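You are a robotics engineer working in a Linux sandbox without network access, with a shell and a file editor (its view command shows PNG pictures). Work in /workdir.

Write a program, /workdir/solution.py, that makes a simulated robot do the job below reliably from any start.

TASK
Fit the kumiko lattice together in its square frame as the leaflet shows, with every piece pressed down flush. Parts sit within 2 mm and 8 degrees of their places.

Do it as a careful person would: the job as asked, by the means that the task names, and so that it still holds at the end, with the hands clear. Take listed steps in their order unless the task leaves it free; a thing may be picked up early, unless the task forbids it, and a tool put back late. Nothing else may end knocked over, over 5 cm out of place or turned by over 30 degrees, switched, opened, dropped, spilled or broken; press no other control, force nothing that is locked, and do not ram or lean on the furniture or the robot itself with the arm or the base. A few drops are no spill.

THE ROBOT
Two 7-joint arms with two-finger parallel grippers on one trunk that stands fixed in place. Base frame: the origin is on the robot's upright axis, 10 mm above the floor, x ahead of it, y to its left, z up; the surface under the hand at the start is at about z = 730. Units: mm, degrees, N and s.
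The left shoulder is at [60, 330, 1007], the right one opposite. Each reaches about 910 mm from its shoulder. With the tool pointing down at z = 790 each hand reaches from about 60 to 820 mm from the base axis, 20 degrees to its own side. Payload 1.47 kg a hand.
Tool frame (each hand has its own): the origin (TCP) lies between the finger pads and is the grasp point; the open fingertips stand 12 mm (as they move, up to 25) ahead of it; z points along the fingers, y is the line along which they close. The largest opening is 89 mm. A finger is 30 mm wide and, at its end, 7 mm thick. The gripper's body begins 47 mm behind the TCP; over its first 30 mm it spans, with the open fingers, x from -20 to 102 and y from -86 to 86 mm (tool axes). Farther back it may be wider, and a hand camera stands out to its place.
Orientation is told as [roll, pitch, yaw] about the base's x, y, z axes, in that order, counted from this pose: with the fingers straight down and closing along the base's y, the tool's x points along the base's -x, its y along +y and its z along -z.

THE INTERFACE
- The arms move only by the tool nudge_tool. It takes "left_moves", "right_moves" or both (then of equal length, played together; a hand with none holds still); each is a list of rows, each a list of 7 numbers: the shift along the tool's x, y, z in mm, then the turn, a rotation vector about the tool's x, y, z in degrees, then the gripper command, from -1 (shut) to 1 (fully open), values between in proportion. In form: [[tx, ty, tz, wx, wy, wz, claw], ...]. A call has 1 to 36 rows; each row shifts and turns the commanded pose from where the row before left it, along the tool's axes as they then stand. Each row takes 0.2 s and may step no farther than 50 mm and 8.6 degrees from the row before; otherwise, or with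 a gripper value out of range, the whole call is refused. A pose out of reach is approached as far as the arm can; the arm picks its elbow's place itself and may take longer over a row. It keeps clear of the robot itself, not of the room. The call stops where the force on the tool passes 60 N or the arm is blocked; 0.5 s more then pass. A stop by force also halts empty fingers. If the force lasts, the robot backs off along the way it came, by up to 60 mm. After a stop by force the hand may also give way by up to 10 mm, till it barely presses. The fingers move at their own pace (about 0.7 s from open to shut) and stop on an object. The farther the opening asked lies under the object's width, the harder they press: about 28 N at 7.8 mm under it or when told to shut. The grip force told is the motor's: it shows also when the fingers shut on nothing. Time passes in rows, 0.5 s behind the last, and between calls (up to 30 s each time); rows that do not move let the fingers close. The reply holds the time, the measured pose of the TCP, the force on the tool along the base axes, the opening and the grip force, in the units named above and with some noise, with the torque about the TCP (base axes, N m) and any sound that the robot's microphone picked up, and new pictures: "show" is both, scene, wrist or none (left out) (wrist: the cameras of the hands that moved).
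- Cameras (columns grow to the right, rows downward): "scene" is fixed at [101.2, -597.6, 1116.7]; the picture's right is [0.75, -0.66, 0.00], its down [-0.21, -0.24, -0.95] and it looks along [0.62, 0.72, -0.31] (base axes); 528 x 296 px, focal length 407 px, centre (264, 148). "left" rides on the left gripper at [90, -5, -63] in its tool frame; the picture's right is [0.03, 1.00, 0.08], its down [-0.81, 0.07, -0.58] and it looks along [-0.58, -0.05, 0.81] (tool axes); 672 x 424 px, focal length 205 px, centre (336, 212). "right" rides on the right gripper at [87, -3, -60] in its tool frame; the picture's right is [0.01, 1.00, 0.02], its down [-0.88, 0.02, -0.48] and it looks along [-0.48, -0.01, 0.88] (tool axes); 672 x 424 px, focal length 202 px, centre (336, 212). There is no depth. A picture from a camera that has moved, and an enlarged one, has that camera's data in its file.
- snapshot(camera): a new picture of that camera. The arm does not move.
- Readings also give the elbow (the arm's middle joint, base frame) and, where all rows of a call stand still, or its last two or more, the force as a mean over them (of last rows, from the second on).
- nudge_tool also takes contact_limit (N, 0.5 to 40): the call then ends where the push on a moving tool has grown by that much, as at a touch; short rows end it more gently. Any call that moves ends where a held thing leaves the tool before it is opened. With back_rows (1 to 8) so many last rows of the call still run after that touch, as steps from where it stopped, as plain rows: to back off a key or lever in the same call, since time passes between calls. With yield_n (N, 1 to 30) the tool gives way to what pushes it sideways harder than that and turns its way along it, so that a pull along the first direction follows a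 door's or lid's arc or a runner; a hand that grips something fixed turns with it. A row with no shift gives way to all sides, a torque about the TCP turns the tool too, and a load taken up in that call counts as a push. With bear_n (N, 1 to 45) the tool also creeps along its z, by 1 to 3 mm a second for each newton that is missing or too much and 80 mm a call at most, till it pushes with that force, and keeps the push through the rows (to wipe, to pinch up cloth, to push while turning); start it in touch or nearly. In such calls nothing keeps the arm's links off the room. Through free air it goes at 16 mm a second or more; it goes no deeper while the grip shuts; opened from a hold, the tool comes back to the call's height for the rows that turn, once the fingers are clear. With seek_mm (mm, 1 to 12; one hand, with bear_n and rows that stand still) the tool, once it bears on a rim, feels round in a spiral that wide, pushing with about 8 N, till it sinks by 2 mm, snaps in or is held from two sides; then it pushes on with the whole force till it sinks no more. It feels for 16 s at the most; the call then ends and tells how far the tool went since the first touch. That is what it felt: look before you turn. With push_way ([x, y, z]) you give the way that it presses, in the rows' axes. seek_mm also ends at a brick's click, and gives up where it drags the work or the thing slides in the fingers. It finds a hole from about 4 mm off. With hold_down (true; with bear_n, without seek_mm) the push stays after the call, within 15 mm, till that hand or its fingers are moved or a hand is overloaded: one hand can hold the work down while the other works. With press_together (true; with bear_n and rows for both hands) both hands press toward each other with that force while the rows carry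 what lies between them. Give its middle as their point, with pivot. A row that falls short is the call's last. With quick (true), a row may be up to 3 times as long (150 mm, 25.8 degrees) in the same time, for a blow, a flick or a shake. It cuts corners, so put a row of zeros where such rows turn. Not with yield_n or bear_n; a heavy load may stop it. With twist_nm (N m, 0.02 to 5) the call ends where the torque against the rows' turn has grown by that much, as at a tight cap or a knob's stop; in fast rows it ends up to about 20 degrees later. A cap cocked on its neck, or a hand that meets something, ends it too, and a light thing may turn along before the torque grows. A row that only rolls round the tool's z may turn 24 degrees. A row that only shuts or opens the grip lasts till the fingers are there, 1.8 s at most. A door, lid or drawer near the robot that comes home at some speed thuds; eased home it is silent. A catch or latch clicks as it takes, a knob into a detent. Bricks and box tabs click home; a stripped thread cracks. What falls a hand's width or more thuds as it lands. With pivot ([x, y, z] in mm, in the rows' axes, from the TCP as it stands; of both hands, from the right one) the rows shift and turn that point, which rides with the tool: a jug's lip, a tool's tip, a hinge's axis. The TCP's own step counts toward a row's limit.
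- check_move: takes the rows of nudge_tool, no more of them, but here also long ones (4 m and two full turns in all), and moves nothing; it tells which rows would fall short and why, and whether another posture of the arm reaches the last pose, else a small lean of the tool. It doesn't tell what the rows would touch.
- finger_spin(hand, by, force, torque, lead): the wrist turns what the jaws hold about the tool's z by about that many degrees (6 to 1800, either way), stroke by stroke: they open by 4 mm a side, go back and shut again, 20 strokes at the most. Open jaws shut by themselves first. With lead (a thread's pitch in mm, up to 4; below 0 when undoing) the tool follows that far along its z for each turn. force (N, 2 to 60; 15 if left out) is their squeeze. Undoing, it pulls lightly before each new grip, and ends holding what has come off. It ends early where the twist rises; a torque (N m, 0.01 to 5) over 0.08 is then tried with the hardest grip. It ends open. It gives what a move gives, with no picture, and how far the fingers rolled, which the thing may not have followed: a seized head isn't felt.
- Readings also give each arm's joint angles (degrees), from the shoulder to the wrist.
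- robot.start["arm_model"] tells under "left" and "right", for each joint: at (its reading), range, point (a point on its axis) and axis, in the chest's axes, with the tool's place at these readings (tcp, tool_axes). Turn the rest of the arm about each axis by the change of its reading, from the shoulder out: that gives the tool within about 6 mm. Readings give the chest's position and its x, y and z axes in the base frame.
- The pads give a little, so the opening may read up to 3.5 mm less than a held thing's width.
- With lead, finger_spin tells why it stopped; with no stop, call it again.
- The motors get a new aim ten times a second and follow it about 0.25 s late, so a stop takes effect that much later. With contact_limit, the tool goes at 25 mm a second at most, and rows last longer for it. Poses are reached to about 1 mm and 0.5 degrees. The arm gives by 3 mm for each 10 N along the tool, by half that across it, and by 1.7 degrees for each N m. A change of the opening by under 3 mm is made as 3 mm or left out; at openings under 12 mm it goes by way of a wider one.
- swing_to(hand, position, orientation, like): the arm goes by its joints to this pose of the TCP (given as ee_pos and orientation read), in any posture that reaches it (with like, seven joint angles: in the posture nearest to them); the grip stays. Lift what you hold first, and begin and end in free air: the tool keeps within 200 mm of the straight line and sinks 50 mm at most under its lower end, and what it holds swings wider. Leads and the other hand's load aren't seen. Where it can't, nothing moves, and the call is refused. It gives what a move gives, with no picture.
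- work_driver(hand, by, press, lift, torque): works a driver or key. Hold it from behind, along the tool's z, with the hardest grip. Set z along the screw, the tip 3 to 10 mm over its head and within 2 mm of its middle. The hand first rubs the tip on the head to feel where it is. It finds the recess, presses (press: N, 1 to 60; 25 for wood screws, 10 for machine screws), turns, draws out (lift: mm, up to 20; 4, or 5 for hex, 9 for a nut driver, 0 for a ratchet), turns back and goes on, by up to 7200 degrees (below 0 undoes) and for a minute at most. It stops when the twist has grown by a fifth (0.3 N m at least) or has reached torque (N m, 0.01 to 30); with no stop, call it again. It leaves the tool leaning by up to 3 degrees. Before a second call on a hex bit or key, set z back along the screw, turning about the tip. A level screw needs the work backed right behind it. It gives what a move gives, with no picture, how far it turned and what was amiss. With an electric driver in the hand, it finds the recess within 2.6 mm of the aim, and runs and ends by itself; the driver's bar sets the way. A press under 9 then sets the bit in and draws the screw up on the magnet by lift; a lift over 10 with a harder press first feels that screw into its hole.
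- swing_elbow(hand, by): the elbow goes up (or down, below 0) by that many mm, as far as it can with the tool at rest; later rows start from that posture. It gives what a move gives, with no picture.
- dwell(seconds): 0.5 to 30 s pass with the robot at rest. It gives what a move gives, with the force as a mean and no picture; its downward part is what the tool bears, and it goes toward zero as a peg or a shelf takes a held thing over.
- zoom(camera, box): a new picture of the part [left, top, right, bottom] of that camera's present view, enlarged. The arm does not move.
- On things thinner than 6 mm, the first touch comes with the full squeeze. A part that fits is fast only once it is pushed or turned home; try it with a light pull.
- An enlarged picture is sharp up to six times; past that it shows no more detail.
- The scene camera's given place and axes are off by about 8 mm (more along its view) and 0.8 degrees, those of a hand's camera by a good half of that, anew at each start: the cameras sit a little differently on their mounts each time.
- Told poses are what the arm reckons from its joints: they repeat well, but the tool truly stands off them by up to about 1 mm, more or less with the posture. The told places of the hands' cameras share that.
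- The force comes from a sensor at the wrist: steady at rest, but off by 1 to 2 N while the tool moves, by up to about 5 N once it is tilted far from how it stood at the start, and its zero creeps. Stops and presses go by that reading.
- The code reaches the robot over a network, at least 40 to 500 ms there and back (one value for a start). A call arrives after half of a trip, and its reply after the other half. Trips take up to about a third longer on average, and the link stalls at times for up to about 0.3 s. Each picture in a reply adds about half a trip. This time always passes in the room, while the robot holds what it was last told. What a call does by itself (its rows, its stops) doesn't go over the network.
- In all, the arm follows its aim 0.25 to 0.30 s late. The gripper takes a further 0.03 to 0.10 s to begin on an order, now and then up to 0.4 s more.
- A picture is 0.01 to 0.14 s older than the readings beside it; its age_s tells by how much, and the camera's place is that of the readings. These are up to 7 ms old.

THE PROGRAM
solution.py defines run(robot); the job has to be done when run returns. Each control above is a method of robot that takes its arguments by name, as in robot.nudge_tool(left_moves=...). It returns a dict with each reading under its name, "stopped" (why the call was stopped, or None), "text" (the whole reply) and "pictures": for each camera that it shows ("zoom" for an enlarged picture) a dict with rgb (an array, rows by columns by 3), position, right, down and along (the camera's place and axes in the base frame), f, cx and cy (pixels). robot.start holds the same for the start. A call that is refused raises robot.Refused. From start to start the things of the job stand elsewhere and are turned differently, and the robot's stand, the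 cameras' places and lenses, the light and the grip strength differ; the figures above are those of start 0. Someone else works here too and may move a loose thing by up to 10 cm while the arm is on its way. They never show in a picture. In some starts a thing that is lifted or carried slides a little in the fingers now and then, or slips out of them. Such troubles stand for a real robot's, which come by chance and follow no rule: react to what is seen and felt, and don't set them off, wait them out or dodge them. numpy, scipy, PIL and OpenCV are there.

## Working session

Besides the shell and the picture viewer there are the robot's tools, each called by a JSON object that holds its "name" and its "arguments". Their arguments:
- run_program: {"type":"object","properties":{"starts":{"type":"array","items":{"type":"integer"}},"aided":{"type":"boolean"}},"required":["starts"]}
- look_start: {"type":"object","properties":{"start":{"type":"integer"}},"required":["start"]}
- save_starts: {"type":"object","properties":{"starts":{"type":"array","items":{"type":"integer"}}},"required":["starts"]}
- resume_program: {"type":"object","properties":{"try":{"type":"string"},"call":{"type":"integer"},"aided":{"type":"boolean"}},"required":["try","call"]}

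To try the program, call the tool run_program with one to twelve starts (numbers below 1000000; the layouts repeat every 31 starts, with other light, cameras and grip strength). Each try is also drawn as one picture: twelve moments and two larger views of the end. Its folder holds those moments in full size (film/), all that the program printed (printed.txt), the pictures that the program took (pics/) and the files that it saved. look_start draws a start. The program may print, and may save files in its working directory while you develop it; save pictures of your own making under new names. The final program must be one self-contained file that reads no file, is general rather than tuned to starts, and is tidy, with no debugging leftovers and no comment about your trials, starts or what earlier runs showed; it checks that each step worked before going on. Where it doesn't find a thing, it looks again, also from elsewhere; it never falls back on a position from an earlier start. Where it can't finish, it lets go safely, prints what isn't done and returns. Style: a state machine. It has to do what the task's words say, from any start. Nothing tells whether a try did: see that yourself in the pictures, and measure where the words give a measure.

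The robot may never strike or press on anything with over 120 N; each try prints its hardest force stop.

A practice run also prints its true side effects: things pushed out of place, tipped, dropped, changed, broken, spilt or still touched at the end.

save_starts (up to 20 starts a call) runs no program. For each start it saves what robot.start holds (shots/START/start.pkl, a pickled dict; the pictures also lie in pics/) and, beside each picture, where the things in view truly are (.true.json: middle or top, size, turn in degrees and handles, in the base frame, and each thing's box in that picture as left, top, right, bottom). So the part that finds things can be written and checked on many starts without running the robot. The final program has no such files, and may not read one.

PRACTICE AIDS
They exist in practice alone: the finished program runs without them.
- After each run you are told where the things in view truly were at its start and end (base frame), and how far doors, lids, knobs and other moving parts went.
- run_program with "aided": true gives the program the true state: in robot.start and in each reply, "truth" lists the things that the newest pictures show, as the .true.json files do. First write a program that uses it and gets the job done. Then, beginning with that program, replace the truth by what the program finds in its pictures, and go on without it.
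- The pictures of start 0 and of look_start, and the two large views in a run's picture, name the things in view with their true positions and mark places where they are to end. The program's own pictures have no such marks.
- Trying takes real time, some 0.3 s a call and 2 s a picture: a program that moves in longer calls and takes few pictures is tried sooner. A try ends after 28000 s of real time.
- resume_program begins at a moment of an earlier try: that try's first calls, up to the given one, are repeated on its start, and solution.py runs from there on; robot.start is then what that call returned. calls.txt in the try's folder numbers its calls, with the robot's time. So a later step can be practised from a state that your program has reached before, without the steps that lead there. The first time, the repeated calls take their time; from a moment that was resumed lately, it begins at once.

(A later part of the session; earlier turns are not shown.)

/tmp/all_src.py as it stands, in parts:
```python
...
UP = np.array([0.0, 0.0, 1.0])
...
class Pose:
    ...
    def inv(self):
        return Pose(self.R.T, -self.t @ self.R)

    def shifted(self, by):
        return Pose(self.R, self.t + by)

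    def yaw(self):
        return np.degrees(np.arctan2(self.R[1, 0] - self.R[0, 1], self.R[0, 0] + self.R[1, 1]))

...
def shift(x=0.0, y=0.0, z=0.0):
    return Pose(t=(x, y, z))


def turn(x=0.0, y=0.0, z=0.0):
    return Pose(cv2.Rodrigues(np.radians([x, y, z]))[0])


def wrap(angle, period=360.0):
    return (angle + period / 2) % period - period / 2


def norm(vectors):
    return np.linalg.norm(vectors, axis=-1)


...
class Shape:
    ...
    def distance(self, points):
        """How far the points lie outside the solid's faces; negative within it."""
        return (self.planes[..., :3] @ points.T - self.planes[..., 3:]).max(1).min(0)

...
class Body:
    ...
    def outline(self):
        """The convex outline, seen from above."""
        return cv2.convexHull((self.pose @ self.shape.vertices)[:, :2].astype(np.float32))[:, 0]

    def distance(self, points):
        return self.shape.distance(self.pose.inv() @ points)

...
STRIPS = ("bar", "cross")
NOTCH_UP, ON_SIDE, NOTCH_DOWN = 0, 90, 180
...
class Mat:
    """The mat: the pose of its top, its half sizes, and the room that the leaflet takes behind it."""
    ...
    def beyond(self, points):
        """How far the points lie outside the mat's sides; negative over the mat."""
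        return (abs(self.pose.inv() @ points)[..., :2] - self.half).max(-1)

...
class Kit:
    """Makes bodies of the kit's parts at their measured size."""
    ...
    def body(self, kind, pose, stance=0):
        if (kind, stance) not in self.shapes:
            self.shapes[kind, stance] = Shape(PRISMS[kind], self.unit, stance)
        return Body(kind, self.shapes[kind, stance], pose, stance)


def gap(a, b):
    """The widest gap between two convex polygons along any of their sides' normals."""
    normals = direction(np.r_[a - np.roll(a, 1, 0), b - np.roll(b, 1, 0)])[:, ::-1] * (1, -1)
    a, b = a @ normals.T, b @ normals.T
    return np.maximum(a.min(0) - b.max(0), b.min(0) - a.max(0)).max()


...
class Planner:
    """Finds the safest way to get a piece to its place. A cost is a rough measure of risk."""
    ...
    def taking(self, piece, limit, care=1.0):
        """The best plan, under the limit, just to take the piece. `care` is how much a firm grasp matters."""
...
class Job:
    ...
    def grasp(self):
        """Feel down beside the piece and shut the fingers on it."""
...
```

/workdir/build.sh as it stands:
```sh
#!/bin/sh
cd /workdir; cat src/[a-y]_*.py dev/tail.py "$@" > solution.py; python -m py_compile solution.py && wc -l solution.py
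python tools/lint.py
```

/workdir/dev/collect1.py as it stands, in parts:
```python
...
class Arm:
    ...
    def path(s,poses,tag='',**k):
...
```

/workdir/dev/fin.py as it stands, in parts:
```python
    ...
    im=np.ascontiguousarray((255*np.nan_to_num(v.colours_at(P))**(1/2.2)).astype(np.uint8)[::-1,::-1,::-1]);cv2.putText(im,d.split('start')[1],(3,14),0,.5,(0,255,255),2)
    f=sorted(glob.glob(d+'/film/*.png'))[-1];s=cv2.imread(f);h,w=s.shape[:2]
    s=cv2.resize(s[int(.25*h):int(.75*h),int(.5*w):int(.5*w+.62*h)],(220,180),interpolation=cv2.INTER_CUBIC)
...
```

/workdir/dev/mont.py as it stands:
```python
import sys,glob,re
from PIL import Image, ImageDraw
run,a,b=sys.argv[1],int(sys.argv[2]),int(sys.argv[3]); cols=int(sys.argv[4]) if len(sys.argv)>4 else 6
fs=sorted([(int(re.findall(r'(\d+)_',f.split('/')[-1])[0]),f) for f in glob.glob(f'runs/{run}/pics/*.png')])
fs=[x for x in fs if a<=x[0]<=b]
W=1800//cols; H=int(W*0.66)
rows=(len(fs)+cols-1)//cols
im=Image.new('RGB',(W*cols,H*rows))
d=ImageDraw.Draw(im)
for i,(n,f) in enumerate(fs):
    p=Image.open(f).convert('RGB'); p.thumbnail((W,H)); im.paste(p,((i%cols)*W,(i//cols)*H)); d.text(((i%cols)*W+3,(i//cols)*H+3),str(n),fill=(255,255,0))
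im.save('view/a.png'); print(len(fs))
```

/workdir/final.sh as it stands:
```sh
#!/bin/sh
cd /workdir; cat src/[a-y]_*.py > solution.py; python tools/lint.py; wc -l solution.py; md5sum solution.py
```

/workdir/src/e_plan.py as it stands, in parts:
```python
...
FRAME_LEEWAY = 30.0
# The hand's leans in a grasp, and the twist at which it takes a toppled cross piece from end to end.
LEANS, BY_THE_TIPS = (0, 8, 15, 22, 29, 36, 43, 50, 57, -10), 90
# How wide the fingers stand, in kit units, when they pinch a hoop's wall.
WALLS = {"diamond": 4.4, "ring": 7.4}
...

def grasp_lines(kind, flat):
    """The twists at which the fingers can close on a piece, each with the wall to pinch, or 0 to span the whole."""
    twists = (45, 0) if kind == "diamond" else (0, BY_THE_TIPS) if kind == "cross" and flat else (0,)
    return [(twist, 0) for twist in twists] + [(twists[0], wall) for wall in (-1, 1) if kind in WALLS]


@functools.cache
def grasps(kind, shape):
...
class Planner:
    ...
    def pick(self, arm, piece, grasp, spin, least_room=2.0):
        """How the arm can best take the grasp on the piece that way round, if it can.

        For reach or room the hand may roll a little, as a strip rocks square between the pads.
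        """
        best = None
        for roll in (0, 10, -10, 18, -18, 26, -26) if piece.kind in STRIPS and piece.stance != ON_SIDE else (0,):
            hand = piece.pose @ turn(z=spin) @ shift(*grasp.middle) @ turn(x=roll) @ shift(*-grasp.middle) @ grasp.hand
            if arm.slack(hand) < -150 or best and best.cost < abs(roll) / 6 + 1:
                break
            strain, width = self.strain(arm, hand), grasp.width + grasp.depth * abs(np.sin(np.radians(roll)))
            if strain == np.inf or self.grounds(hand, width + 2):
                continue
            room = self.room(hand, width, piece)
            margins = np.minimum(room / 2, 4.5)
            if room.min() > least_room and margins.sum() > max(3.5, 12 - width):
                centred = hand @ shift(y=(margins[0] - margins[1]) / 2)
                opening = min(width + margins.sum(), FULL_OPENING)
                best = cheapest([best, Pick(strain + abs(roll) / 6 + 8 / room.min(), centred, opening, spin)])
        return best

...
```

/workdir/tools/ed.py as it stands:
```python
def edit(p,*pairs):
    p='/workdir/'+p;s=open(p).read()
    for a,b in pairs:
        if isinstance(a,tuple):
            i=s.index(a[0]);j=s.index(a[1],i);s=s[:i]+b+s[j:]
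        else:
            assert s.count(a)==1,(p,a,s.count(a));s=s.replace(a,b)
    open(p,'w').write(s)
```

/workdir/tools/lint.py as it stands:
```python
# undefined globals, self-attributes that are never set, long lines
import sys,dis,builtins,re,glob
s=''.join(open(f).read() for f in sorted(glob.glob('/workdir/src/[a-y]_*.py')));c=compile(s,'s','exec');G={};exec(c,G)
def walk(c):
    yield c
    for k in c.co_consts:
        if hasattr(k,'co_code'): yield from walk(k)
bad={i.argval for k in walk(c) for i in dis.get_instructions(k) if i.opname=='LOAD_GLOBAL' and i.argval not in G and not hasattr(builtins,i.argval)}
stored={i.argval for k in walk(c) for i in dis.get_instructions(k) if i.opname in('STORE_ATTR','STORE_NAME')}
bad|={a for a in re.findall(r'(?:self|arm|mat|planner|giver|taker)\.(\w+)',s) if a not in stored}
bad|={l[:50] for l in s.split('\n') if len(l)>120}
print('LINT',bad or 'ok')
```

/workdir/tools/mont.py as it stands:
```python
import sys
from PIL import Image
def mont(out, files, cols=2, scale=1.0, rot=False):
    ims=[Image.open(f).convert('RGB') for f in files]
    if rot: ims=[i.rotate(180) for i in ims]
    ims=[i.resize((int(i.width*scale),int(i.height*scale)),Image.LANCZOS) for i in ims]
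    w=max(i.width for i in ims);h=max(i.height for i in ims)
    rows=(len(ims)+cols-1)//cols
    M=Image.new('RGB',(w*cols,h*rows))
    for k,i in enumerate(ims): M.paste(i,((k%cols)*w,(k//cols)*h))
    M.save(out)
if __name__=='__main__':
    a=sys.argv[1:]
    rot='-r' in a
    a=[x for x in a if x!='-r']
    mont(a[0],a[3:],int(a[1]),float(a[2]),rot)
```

View /workdir/view/a.png

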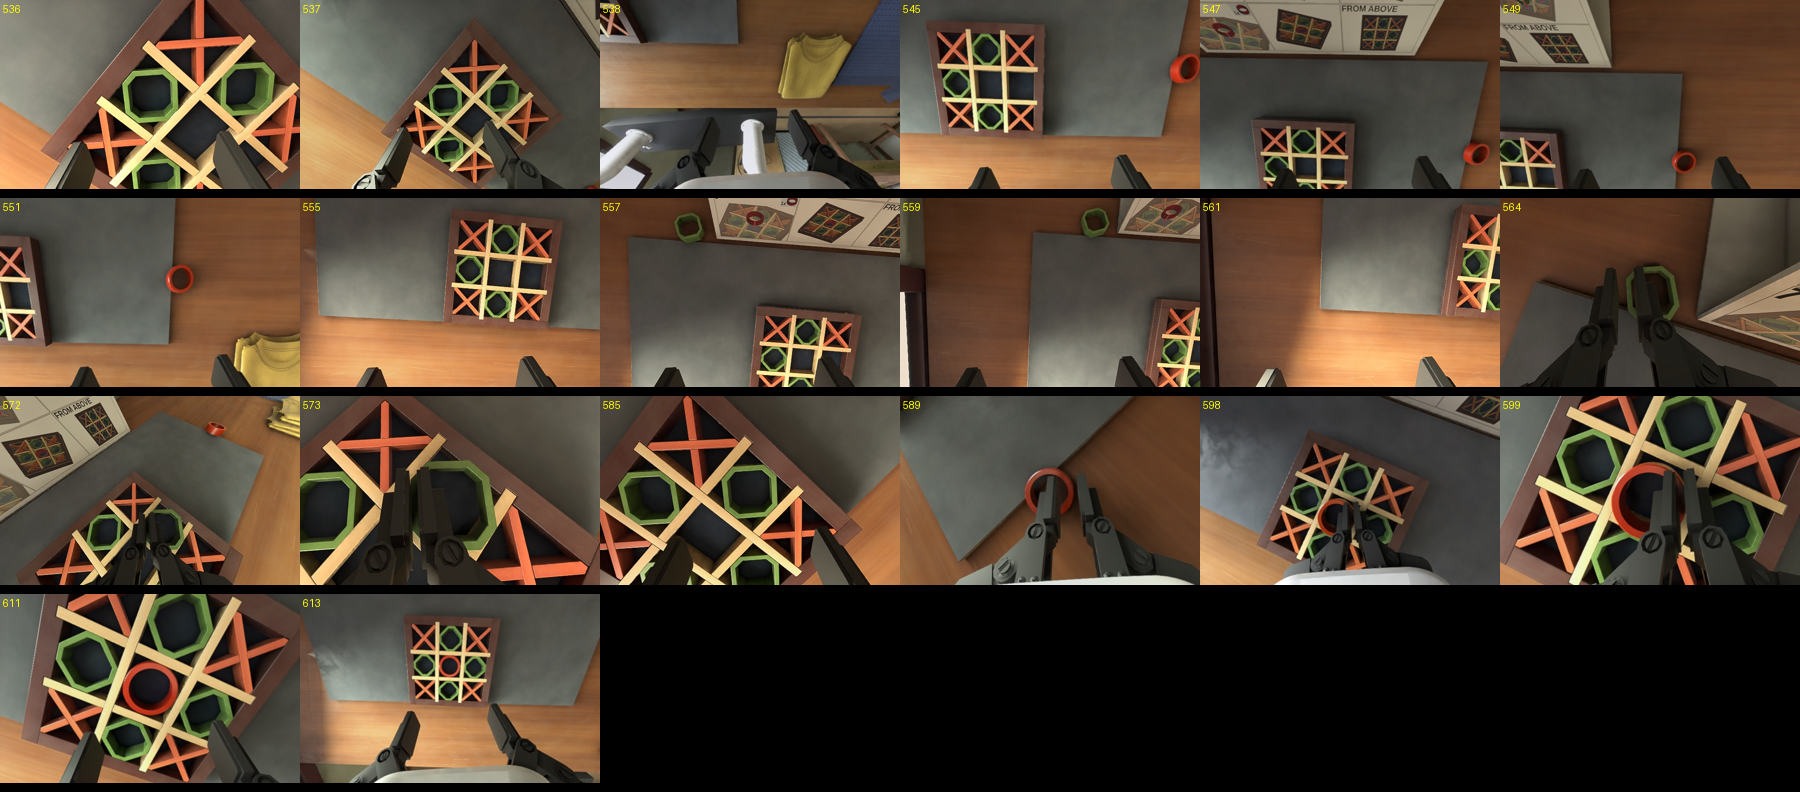

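```bash
cd /workdir && ./final.sh && cat > dev/end.py <<'EOF'
# end.py BATCH.. : last hand picture + the leaflet (scene camera), per start; works on clean builds
import sys,glob,cv2,numpy as np
ims=[]
for b in sys.argv[1:]:
  for d in sorted(glob.glob(f'/workdir/runs/{b}*')):
    f=max(glob.glob(d+'/pics/*zoom.png'),key=lambda f:int(f.split('/')[-1].split('_')[0]));im=cv2.imread(f);h,w=im.shape[:2]
    im=cv2.resize(im[:,w//2-h//2:w//2+h//2],(300,300),interpolation=cv2.INTER_AREA);cv2.putText(im,d.split('start')[1],(3,16),0,.6,(0,255,255),2)
    s=cv2.imread(sorted(glob.glob(d+'/film/*.png'))[0]);h,w=s.shape[:2]
    s=cv2.resize(s[int(.15*h):int(.8*h),int(.5*w):int(.5*w+.75*h)],(300,260),interpolation=cv2.INTER_CUBIC)
    ims.append(np.vstack([im,s]))
while len(ims)%6: ims.append(ims[0]*0)
cv2.imwrite('/workdir/view/a.png',np.vstack([np.hstack(ims[i:i+6]) for i in range(0,len(ims),6)]))
EOF
python3 dev/end.py 028 029_start19 029_start20 029_start22 029_start23 029_start24
```

```text
LINT ok
1795 solution.py
2819776146d2475263cd6e5235eb3bd2  solution.py
```

View /workdir/view/a.png

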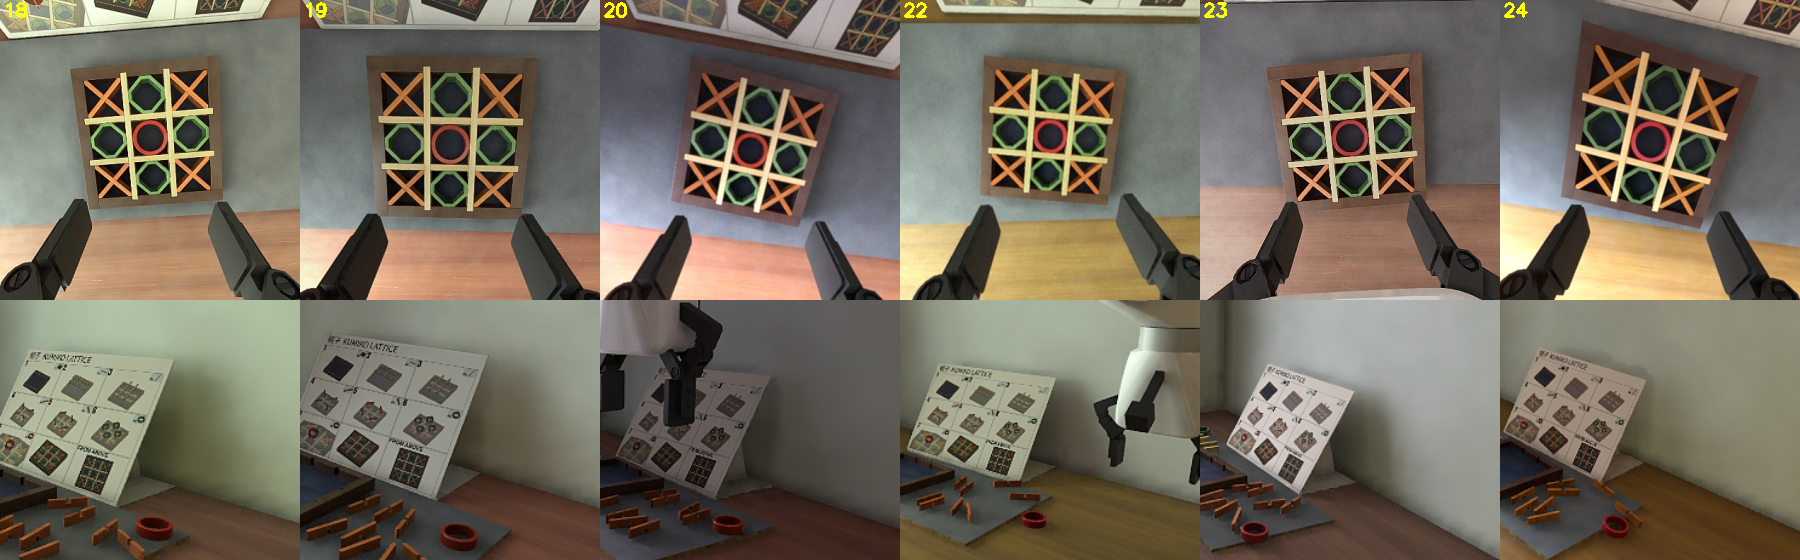

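```bash
cd /workdir && cp solution.py /tmp/final_v2.py
```

```text
(no output)
```

{"name": "run_program", "arguments": {"starts": [25,26,27,28,29,30]}}

```text
start 25: the program ran to its end; ended at 960 s after 509 calls; force stops 0; side effects: none; picture: runs/034_start25/film.png
truly, at the start (base frame, mm): lattice frame middle [644.0, 0.0, 768.0], turned -81.0 degrees; long bar middle [607.0, 164.0, 762.0], turned 8.0 degrees; long bar middle [620.0, 208.0, 762.0], turned 4.0 degrees; long bar middle [628.0, 253.0, 762.0], turned -171.0 degrees; long bar middle [616.0, 277.0, 762.0], turned 8.0 degrees; cross piece middle [681.0, -136.0, 762.0], turned 13.0 degrees; cross piece middle [684.0, -197.0, 762.0], turned 5.0 degrees; cross piece middle [725.0, -359.0, 762.0], turned 14.0 degrees; cross piece middle [765.0, -251.0, 762.0], turned 144.0 degrees; cross piece middle [572.0, -158.0, 762.0], turned -7.0 degrees; cross piece middle [579.0, -193.0, 762.0], turned 2.0 degrees; cross piece middle [602.0, -229.0, 762.0], turned -6.0 degrees; cross piece middle [583.0, -259.0, 762.0], turned -10.0 degrees; green diamond middle [408.0, 62.0, 753.0], turned -17.0 degrees; green diamond middle [545.0, 336.0, 762.0], turned 1.0 degrees; green diamond middle [657.0, 352.0, 762.0], turned -60.0 degrees
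truly, at the end (base frame, mm): lattice frame middle [644.0, 0.0, 768.0], turned -81.0 degrees; long bar middle [678.0, 5.0, 773.0], turned -81.0 degrees; long bar middle [610.0, -5.0, 773.0], turned -81.0 degrees; long bar middle [649.0, -33.0, 773.0], turned -171.0 degrees; long bar middle [639.0, 34.0, 773.0], turned 9.0 degrees; cross piece middle [588.0, -78.0, 773.0], turned 54.0 degrees; cross piece middle [700.0, 78.0, 773.0], turned 54.0 degrees; cross piece middle [722.0, -56.0, 773.0], turned -36.0 degrees; cross piece middle [566.0, 56.0, 773.0], turned 145.0 degrees; cross piece middle [588.0, -78.0, 773.0], turned -36.0 degrees; cross piece middle [700.0, 78.0, 773.0], turned -37.0 degrees; cross piece middle [721.0, -56.0, 773.0], turned 54.0 degrees; cross piece middle [566.0, 56.0, 773.0], turned 53.0 degrees; green diamond middle [577.0, -11.0, 773.0], turned 9.0 degrees; green diamond middle [633.0, 67.0, 773.0], turned 9.0 degrees; green diamond middle [654.0, -67.0, 773.0], turned -81.0 degrees
The lattice is complete.

start 26: the program ran to its end; ended at 1061 s after 528 calls; force stops 0; side effects: none; picture: runs/034_start26/film.png
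truly, at the start (base frame, mm): lattice frame middle [687.0, 51.0, 764.0], turned -95.0 degrees; long bar middle [692.0, 201.0, 758.0], turned -14.0 degrees; long bar middle [702.0, 240.0, 758.0], turned 171.0 degrees; long bar middle [716.0, 301.0, 758.0], turned -2.0 degrees; long bar middle [725.0, 335.0, 758.0], turned -2.0 degrees; cross piece middle [712.0, -95.0, 758.0], turned 157.0 degrees; cross piece middle [762.0, -156.0, 758.0], turned -178.0 degrees; cross piece middle [804.0, -292.0, 758.0], turned 76.0 degrees; cross piece middle [716.0, -342.0, 757.0], turned -73.0 degrees; cross piece middle [633.0, -103.0, 758.0], turned 178.0 degrees; cross piece middle [618.0, -147.0, 758.0], turned 22.0 degrees; cross piece middle [603.0, -187.0, 758.0], turned 3.0 degrees; cross piece middle [600.0, -234.0, 758.0], turned -20.0 degrees; green diamond middle [531.0, 338.0, 755.0], turned -177.0 degrees; green diamond middle [758.0, 396.0, 758.0], turned -177.0 degrees; green diamond middle [761.0, -230.0, 758.0], turned 158.0 degrees
truly, at the end (base frame, mm): lattice frame middle [688.0, 51.0, 764.0], turned -95.0 degrees; long bar middle [654.0, 54.0, 770.0], turned 85.0 degrees; long bar middle [722.0, 48.0, 770.0], turned 85.0 degrees; long bar middle [691.0, 84.0, 770.0], turned -5.0 degrees; long bar middle [685.0, 17.0, 770.0], turned -5.0 degrees; cross piece middle [750.0, -22.0, 770.0], turned 130.0 degrees; cross piece middle [626.0, 125.0, 770.0], turned -50.0 degrees; cross piece middle [615.0, -11.0, 770.0], turned 41.0 degrees; cross piece middle [760.0, 112.0, 770.0], turned 41.0 degrees; cross piece middle [760.0, 113.0, 770.0], turned 129.0 degrees; cross piece middle [626.0, 124.0, 770.0], turned 40.0 degrees; cross piece middle [615.0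, -11.0, 770.0], turned 129.0 degrees; cross piece middle [750.0, -22.0, 770.0], turned 41.0 degrees; green diamond middle [620.0, 57.0, 770.0], turned 175.0 degrees; green diamond middle [755.0, 45.0, 770.0], turned 175.0 degrees; green diamond middle [693.0, 118.0, 770.0], turned 175.0 degrees
The lattice is complete.

start 27: the program ran to its end; ended at 1098 s after 512 calls; force stops 0; side effects: none; picture: runs/034_start27/film.png
truly, at the start (base frame, mm): lattice frame middle [690.0, -71.0, 772.0], turned -88.0 degrees; long bar middle [678.0, 83.0, 766.0], turned 10.0 degrees; long bar middle [694.0, 120.0, 766.0], turned 2.0 degrees; long bar middle [680.0, 148.0, 766.0], turned 1.0 degrees; long bar middle [666.0, 188.0, 766.0], turned -9.0 degrees; cross piece middle [774.0, -218.0, 766.0], turned -167.0 degrees; cross piece middle [746.0, -253.0, 766.0], turned -9.0 degrees; cross piece middle [750.0, -335.0, 766.0], turned -74.0 degrees; cross piece middle [827.0, -365.0, 766.0], turned 159.0 degrees; cross piece middle [658.0, -220.0, 766.0], turned -6.0 degrees; cross piece middle [648.0, -253.0, 766.0], turned 9.0 degrees; cross piece middle [660.0, -275.0, 766.0], turned 6.0 degrees; cross piece middle [657.0, -319.0, 766.0], turned 172.0 degrees; green diamond middle [445.0, 166.0, 758.0], turned -27.0 degrees; green diamond middle [645.0, 248.0, 766.0], turned -54.0 degrees; green diamond middle [739.0, 264.0, 766.0], turned -143.0 degrees
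truly, at the end (base frame, mm): lattice frame middle [691.0, -71.0, 772.0], turned -88.0 degrees; long bar middle [724.0, -70.0, 777.0], turned 92.0 degrees; long bar middle [657.0, -71.0, 777.0], turned -88.0 degrees; long bar middle [690.0, -37.0, 777.0], turned 2.0 degrees; long bar middle [692.0, -104.0, 777.0], turned 2.0 degrees; cross piece middle [760.0, -135.0, 777.0], turned 137.0 degrees; cross piece middle [622.0, -5.0, 777.0], turned -43.0 degrees; cross piece middle [756.0, -2.0, 777.0], turned 47.0 degrees; cross piece middle [626.0, -139.0, 777.0], turned -134.0 degrees; cross piece middle [756.0, -2.0, 777.0], turned -43.0 degrees; cross piece middle [622.0, -5.0, 777.0], turned 47.0 degrees; cross piece middle [626.0, -139.0, 777.0], turned -43.0 degrees; cross piece middle [760.0, -135.0, 777.0], turned -134.0 degrees; green diamond middle [758.0, -68.0, 777.0], turned 2.0 degrees; green diamond middle [624.0, -73.0, 777.0], turned 2.0 degrees; green diamond middle [689.0, -3.0, 777.0], turned -178.0 degrees
The lattice is complete.

start 28: the program ran to its end; ended at 970 s after 507 calls; force stops 0; side effects: none; picture: runs/034_start28/film.png
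truly, at the start (base frame, mm): lattice frame middle [686.0, 6.0, 760.0], turned -97.0 degrees; long bar middle [657.0, 156.0, 754.0], turned -8.0 degrees; long bar middle [721.0, 185.0, 754.0], turned -5.0 degrees; long bar middle [712.0, 220.0, 754.0], turned -9.0 degrees; long bar middle [710.0, 264.0, 754.0], turned 4.0 degrees; cross piece middle [737.0, -158.0, 754.0], turned -25.0 degrees; cross piece middle [745.0, -199.0, 754.0], turned 11.0 degrees; cross piece middle [736.0, -273.0, 754.0], turned 64.0 degrees; cross piece middle [790.0, -305.0, 754.0], turned -1.0 degrees; cross piece middle [614.0, -146.0, 754.0], turned -18.0 degrees; cross piece middle [631.0, -179.0, 754.0], turned -5.0 degrees; cross piece middle [610.0, -204.0, 754.0], turned -10.0 degrees; cross piece middle [614.0, -261.0, 754.0], turned -163.0 degrees; green diamond middle [504.0, 262.0, 746.0], turned -132.0 degrees; green diamond middle [691.0, 374.0, 752.0], turned 26.0 degrees; green diamond middle [763.0, 326.0, 754.0], turned 130.0 degrees
truly, at the end (base frame, mm): lattice frame middle [687.0, 6.0, 760.0], turned -97.0 degrees; long bar middle [652.0, 11.0, 766.0], turned 83.0 degrees; long bar middle [722.0, 2.0, 766.0], turned -97.0 degrees; long bar middle [682.0, -28.0, 766.0], turned -7.0 degrees; long bar middle [691.0, 41.0, 766.0], turned -7.0 degrees; cross piece middle [626.0, 84.0, 766.0], turned -52.0 degrees; cross piece middle [609.0, -54.0, 766.0], turned 39.0 degrees; cross piece middle [747.0, -72.0, 766.0], turned -53.0 degrees; cross piece middle [764.0, 66.0, 766.0], turned 38.0 degrees; cross piece middle [764.0, 66.0, 766.0], turned -52.0 degrees; cross piece middle [625.0, 84.0, 766.0], turned 38.0 degrees; cross piece middle [609.0, -54.0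, 766.0], turned 127.0 degrees; cross piece middle [746.0, -72.0, 766.0], turned -141.0 degrees; green diamond middle [617.0, 15.0, 766.0], turned 173.0 degrees; green diamond middle [756.0, -2.0, 766.0], turned -7.0 degrees; green diamond middle [695.0, 76.0, 766.0], turned 83.0 degrees
The lattice is complete.

start 29: the program ran to its end; ended at 1021 s after 445 calls; force stops 0; side effects: none; picture: runs/034_start29/film.png
truly, at the start (base frame, mm): lattice frame middle [694.0, 74.0, 757.0], turned -86.0 degrees; long bar middle [660.0, 221.0, 752.0], turned -5.0 degrees; long bar middle [657.0, 271.0, 752.0], turned 5.0 degrees; long bar middle [690.0, 298.0, 752.0], turned -167.0 degrees; long bar middle [651.0, 360.0, 752.0], turned -173.0 degrees; cross piece middle [757.0, -78.0, 752.0], turned -137.0 degrees; cross piece middle [745.0, -123.0, 752.0], turned -159.0 degrees; cross piece middle [850.0, -110.0, 752.0], turned -75.0 degrees; cross piece middle [753.0, -284.0, 752.0], turned 30.0 degrees; cross piece middle [643.0, -78.0, 752.0], turned 172.0 degrees; cross piece middle [669.0, -116.0, 752.0], turned -165.0 degrees; cross piece middle [655.0, -153.0, 752.0], turned -178.0 degrees; cross piece middle [643.0, -193.0, 752.0], turned -180.0 degrees; green diamond middle [441.0, 322.0, 743.0], turned -121.0 degrees; green diamond middle [613.0, 449.0, 751.0], turned -163.0 degrees; green diamond middle [705.0, 414.0, 752.0], turned -86.0 degrees
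truly, at the end (base frame, mm): lattice frame middle [694.0, 74.0, 757.0], turned -86.0 degrees; long bar middle [727.0, 76.0, 763.0], turned -86.0 degrees; long bar middle [662.0, 71.0, 763.0], turned 94.0 degrees; long bar middle [692.0, 106.0, 763.0], turned -176.0 degrees; long bar middle [697.0, 41.0, 763.0], turned -176.0 degrees; cross piece middle [765.0, 13.0, 763.0], turned -41.0 degrees; cross piece middle [623.0, 134.0, 763.0], turned -40.0 degrees; cross piece middle [850.0, -110.0, 752.0], turned -75.0 degrees; cross piece middle [754.0, 144.0, 763.0], turned 50.0 degrees; cross piece middle [644.0, -78.0, 752.0], turned 172.0 degrees; cross piece middle [669.0, -116.0, 752.0], turned -165.0 degrees; cross piece middle [655.0, -153.0, 752.0], turned -178.0 degrees; cross piece middle [643.0, -193.0, 752.0], turned -180.0 degrees; green diamond middle [441.0, 322.0, 743.0], turned -121.0 degrees; green diamond middle [613.0, 449.0, 751.0], turned -163.0 degrees; green diamond middle [706.0, 414.0, 752.0], turned -86.0 degrees
Setback in approach: the piece is not where it was
Setback in choose: there is no way to take a piece for the near right lower cross piece
Setback in choose: there is no way to take a piece for the near right lower cross piece
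Setback in choose: there is no way to take a piece for the near right lower cross piece
Setback in choose: there is no way to take a piece for the near right lower cross piece
Setback in choose: there is no way to take a piece for the near right lower cross piece
Setback in choose: there is no way to take a piece for the near right lower cross piece
Setback in choose: there is no way to take a piece for the near right lower cross piece
Not done: near right lower cross piece, far left upper cross piece, far right upper cross piece, near left upper cross piece, near right upper cross piece, far diamond, near diamond, left diamond, right diamond, ring.

start 30: the program ran to its end; ended at 936 s after 504 calls; force stops 0; side effects: none; picture: runs/034_start30/film.png
truly, at the start (base frame, mm): lattice frame middle [581.0, -25.0, 771.0], turned 173.0 degrees; long bar middle [647.0, 110.0, 765.0], turned -9.0 degrees; long bar middle [649.0, 184.0, 765.0], turned -6.0 degrees; long bar middle [642.0, 216.0, 765.0], turned 170.0 degrees; long bar middle [649.0, 255.0, 765.0], turned 175.0 degrees; cross piece middle [672.0, -186.0, 765.0], turned 11.0 degrees; cross piece middle [693.0, -226.0, 765.0], turned 160.0 degrees; cross piece middle [587.0, -322.0, 765.0], turned -171.0 degrees; cross piece middle [732.0, -291.0, 765.0], turned 133.0 degrees; cross piece middle [575.0, -187.0, 765.0], turned 13.0 degrees; cross piece middle [560.0, -213.0, 765.0], turned 2.0 degrees; cross piece middle [553.0, -247.0, 765.0], turned -3.0 degrees; cross piece middle [552.0, -283.0, 765.0], turned -161.0 degrees; green diamond middle [338.0, 46.0, 756.0], turned 113.0 degrees; green diamond middle [594.0, 313.0, 765.0], turned 173.0 degrees; green diamond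 middle [685.0, 329.0, 765.0], turned 72.0 degrees
truly, at the end (base frame, mm): lattice frame middle [581.0, -25.0, 771.0], turned 173.0 degrees; long bar middle [614.0, -28.0, 776.0], turned -97.0 degrees; long bar middle [548.0, -21.0, 776.0], turned -97.0 degrees; long bar middle [578.0, -57.0, 776.0], turned 173.0 degrees; long bar middle [585.0, 8.0, 776.0], turned 173.0 degrees; cross piece middle [508.0, -82.0, 776.0], turned 38.0 degrees; cross piece middle [524.0, 48.0, 776.0], turned 128.0 degrees; cross piece middle [654.0, 33.0, 776.0], turned -142.0 degrees; cross piece middle [639.0, -98.0, 776.0], turned 128.0 degrees; cross piece middle [523.0, 48.0, 776.0], turned 39.0 degrees; cross piece middle [508.0, -82.0, 776.0], turned -52.0 degrees; cross piece middle [639.0, -98.0, 776.0], turned 39.0 degrees; cross piece middle [654.0, 33.0, 776.0], turned -52.0 degrees; green diamond middle [647.0, -32.0, 776.0], turned 83.0 degrees; green diamond middle [515.0, -17.0, 776.0], turned 173.0 degrees; green diamond middle [588.0, 41.0, 776.0], turned 173.0 degrees
The lattice is complete.
```

```bash
cd /workdir; python3 dev/mont.py 034_start29 1 66 4
```

```text
16
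```

View /workdir/view/a.png

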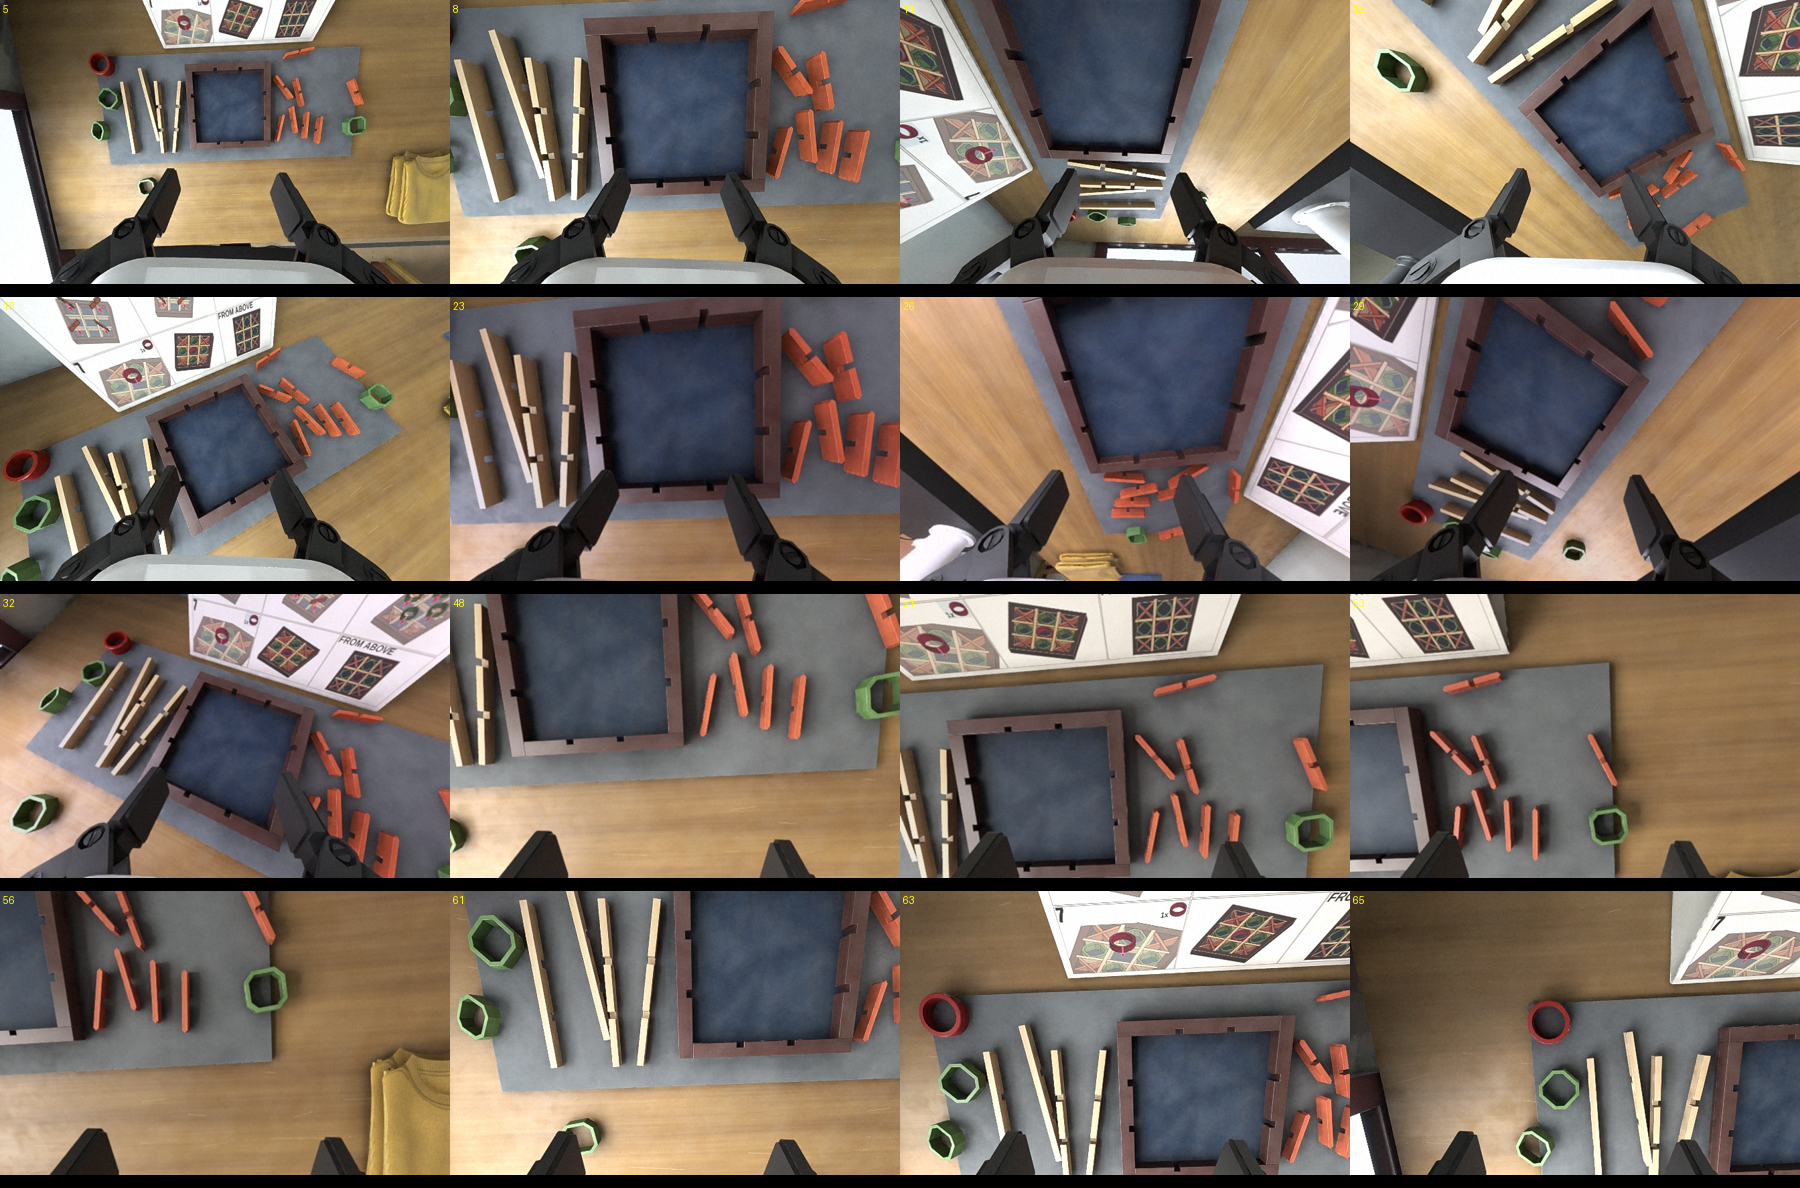

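```bash
cd /workdir/dev && cat > k5.py <<'EOF'
# coverage for isolated pieces in the far zone: k5.py kind stance N
from y3 import *
kind,stance,N=sys.argv[1],int(sys.argv[2]),int(sys.argv[3]);rng=np.random.default_rng(1);res=[];kits=[Kit(u) for u in (1.04,1.11,1.18)];t=time.time()
while len(res)<N:
    kit=kits[rng.integers(3)];u=kit.unit;level=rng.uniform(738,758)
    mat=Mat(shift(rng.uniform(640,710),rng.uniform(-110,80),level)@turn(z=rng.uniform(-9,9)),np.array([165.,365.]))
    for a in arms: a.obstacles=[mat.leaflet]
    fr=kit.body('frame',mat.pose@shift(0,0,18*u));b=kit.body(kind,None,stance)
    b.pose=mat.pose@shift(rng.uniform(40,230),rng.uniform(-440,440),b.shape.high[2])@turn(z=rng.uniform(0,360))
    if mat.beyond(b.pose.t)>0:
        if mat.beyond(b.pose@b.shape.vertices).min()<1: continue
        b.pose=b.pose.shifted(-9*UP)
    D=min(norm(b.pose.t-a.shoulder) for a in arms);dl=mat.leaflet.distance(b.pose@b.shape.vertices).min()+12
    if D>900 or dl<5 or gap(b.outline(),fr.outline())<8 or (mat.pose.inv()@b.pose.t)[0]>175 and abs((mat.pose.inv()@b.pose.t)[1])<230: continue
    p=Planner(arms,mat,fr.pose.t,[fr],[b],[]).taking(b,30.)
    a=min(arms,key=lambda a:norm(b.pose.t-a.shoulder));w=b.pose.t-a.shoulder
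    res.append((D,abs(wrap(b.pose.yaw()-np.degrees(np.arctan2(w[1],w[0])),180)),dl,gap(b.outline(),fr.outline()),p.cost if p else 99,u,*(mat.pose.inv()@b.pose.t)[:2]))
R=np.array(res);print(kind,stance,'%.0fs'%(time.time()-t),'fail %d/%d'%((R[:,4]==99).sum(),N),'by D:',[(d,'%d/%d'%((R[m,4]==99).sum(),m.sum())) for d in range(720,900,30) for m in [(R[:,0]>d)&(R[:,0]<=d+30)]])
F=R[R[:,4]==99];print('D,angle,leaflet,frame,x,y:',[tuple(r[[0,1,2,3,6,7]].round().astype(int).tolist()) for r in F[np.argsort(F[:,0])][:30]])
EOF
(timeout 550 python3 k5.py cross 0 400 > /tmp/a1 & (timeout 270 python3 k5.py diamond 0 300; timeout 270 python3 k5.py ring 0 300) > /tmp/a2; wait); cat /tmp/a1 /tmp/a2
```

```text
cross 0 45s fail 21/400 by D: [(720, '0/69'), (750, '0/75'), (780, '0/76'), (810, '4/82'), (840, '7/36'), (870, '10/25')]
D,angle,leaflet,frame,x,y: [(818, 87, 6, 58, 160, -178), (835, 82, 7, 50, 162, 56), (838, 84, 19, 22, 142, -94), (840, 84, 54, 152, 163, -308), (844, 80, 25, 18, 143, -111), (845, 89, 166, 271, 134, 415), (847, 88, 68, 182, 209, -318), (849, 79, 158, 264, 218, 409), (850, 75, 8, 43, 159, 62), (850, 63, 37, 15, 128, 39), (869, 75, 33, 166, 210, -284), (872, 72, 38, 137, 194, 288), (873, 74, 50, 170, 185, -300), (886, 72, 69, 209, 216, 317), (888, 75, 142, 266, 192, 387), (888, 58, 126, 224, 183, -371), (889, 70, 153, 252, 219, -406), (893, 80, 61, 167, 214, 313), (894, 2, 16, 125, 212, 234), (895, 56, 162, 277, 221, -403), (896, 85, 140, 249, 203, -394)]
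diamond 0 8s fail 1/300 by D: [(720, '0/58'), (750, '0/61'), (780, '0/52'), (810, '0/53'), (840, '1/26'), (870, '0/20')]
D,angle,leaflet,frame,x,y: [(860, 4, 9, 139, 195, -249)]
ring 0 14s fail 0/300 by D: [(720, '0/60'), (750, '0/63'), (780, '0/50'), (810, '0/52'), (840, '0/27'), (870, '0/18')]
D,angle,leaflet,frame,x,y: []
```

```bash
cd /workdir && python3 - <<'EOF'
import sys; sys.path.insert(0,'tools')
from ed import edit
edit('src/e_plan.py',
("the twist at which it takes a toppled cross piece from end to end","the twist at which it takes a cross piece from end to end"),
("""def grasp_lines(kind, flat):
    \"\"\"The twists at which the fingers can close on a piece, each with the wall to pinch, or 0 to span the whole.\"\"\"
    twists = (45, 0) if kind == "diamond" else (0, BY_THE_TIPS) if kind == "cross" and flat else (0,)
    return [(twist, 0) for twist in twists] + [(twists[0], wall) for wall in (-1, 1) if kind in WALLS]


""",""),
("""# How wide the fingers stand,""","""# The twists at which the fingers can close on a piece, each with the wall that they pinch, or 0 if they span the whole.
GRASP_LINES = {"bar": [(0, 0)], "cross": [(0, 0), (BY_THE_TIPS, 0)],
               "diamond": [(45, 0), (0, 0), (45, -1), (45, 1)], "ring": [(0, 0), (0, -1), (0, 1)]}
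# How wide the fingers stand,"""),
("grasp_lines(kind, flat)","GRASP_LINES[kind]"),
("""        best = None
        for roll in (0, 10, -10, 18, -18, 26, -26) if piece.kind in STRIPS and piece.stance != ON_SIDE else (0,):
""","""        best, rocks = None, piece.kind in STRIPS and grasp.width < 2 * piece.shape.high[2]
        for roll in (0, 10, -10, 18, -18, 26, -26) if rocks else (0,):
"""))
EOF
./build.sh; grep -h "\] cal " runs/014_start155/log.txt runs/019_start217/log.txt runs/021_start248/log.txt runs/014_start160/log.txt runs/019_start222/log.txt| cut -c1-60; cd dev; timeout 550 python3 k5.py cross 0 400 > /tmp/a1 & timeout 550 python3 k5.py cross 90 300 > /tmp/a2; wait; cat /tmp/a1 /tmp/a2
```

```text
1885 solution.py
LINT ok
[22] cal 250.23732080749573 [693.99  78.78 766.88   0.     0
[25] cal 246.55551890336656 [691.82  75.39 760.74   0.     0
[34] cal 246.70634188574167 [691.88  75.39 760.48   0.     0
[24] cal 245.7772428571324 [691.18  74.06 760.43   0.     0.
[32] cal 245.41041772104938 [691.04  74.05 761.05   0.     0
[24] cal 221.87497640266704 [670.14  -7.73 762.98   0.     0
[25] cal 222.13999387640496 [669.65  -7.34 762.18   0.     0
[32] cal 221.8075905662008 [669.5   -7.34 762.86   0.     0.
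cross 0 53s fail 10/400 by D: [(720, '0/69'), (750, '0/75'), (780, '0/76'), (810, '3/82'), (840, '2/36'), (870, '5/25')]
D,angle,leaflet,frame,x,y: [(818, 87, 6, 58, 160, -178), (835, 82, 7, 50, 162, 56), (838, 84, 19, 22, 142, -94), (850, 75, 8, 43, 159, 62), (869, 75, 33, 166, 210, -284), (873, 74, 50, 170, 185, -300), (886, 72, 69, 209, 216, 317), (888, 58, 126, 224, 183, -371), (894, 2, 16, 125, 212, 234), (895, 56, 162, 277, 221, -403)]
cross 90 26s fail 17/300 by D: [(720, '0/57'), (750, '0/59'), (780, '2/53'), (810, '5/57'), (840, '1/25'), (870, '9/21')]
D,angle,leaflet,frame,x,y: [(802, 82, 11, 8, 144, 132), (805, 90, 11, 22, 147, -99), (815, 74, 12, 91, 146, 236), (821, 88, 11, 25, 148, 156), (834, 77, 51, 15, 110, -159), (835, 57, 13, 9, 143, -3), (839, 84, 15, 16, 142, -94), (864, 67, 14, 128, 220, 268), (870, 75, 30, 131, 210, -284), (884, 37, 62, 168, 230, -306), (888, 72, 66, 172, 216, 317), (890, 58, 120, 211, 183, -371), (895, 2, 10, 114, 212, 234), (895, 57, 180, 297, 204, 423), (897, 56, 156, 271, 221, -403), (898, 85, 137, 229, 203, -394), (899, 15, 40, 145, 223, 272)]
```

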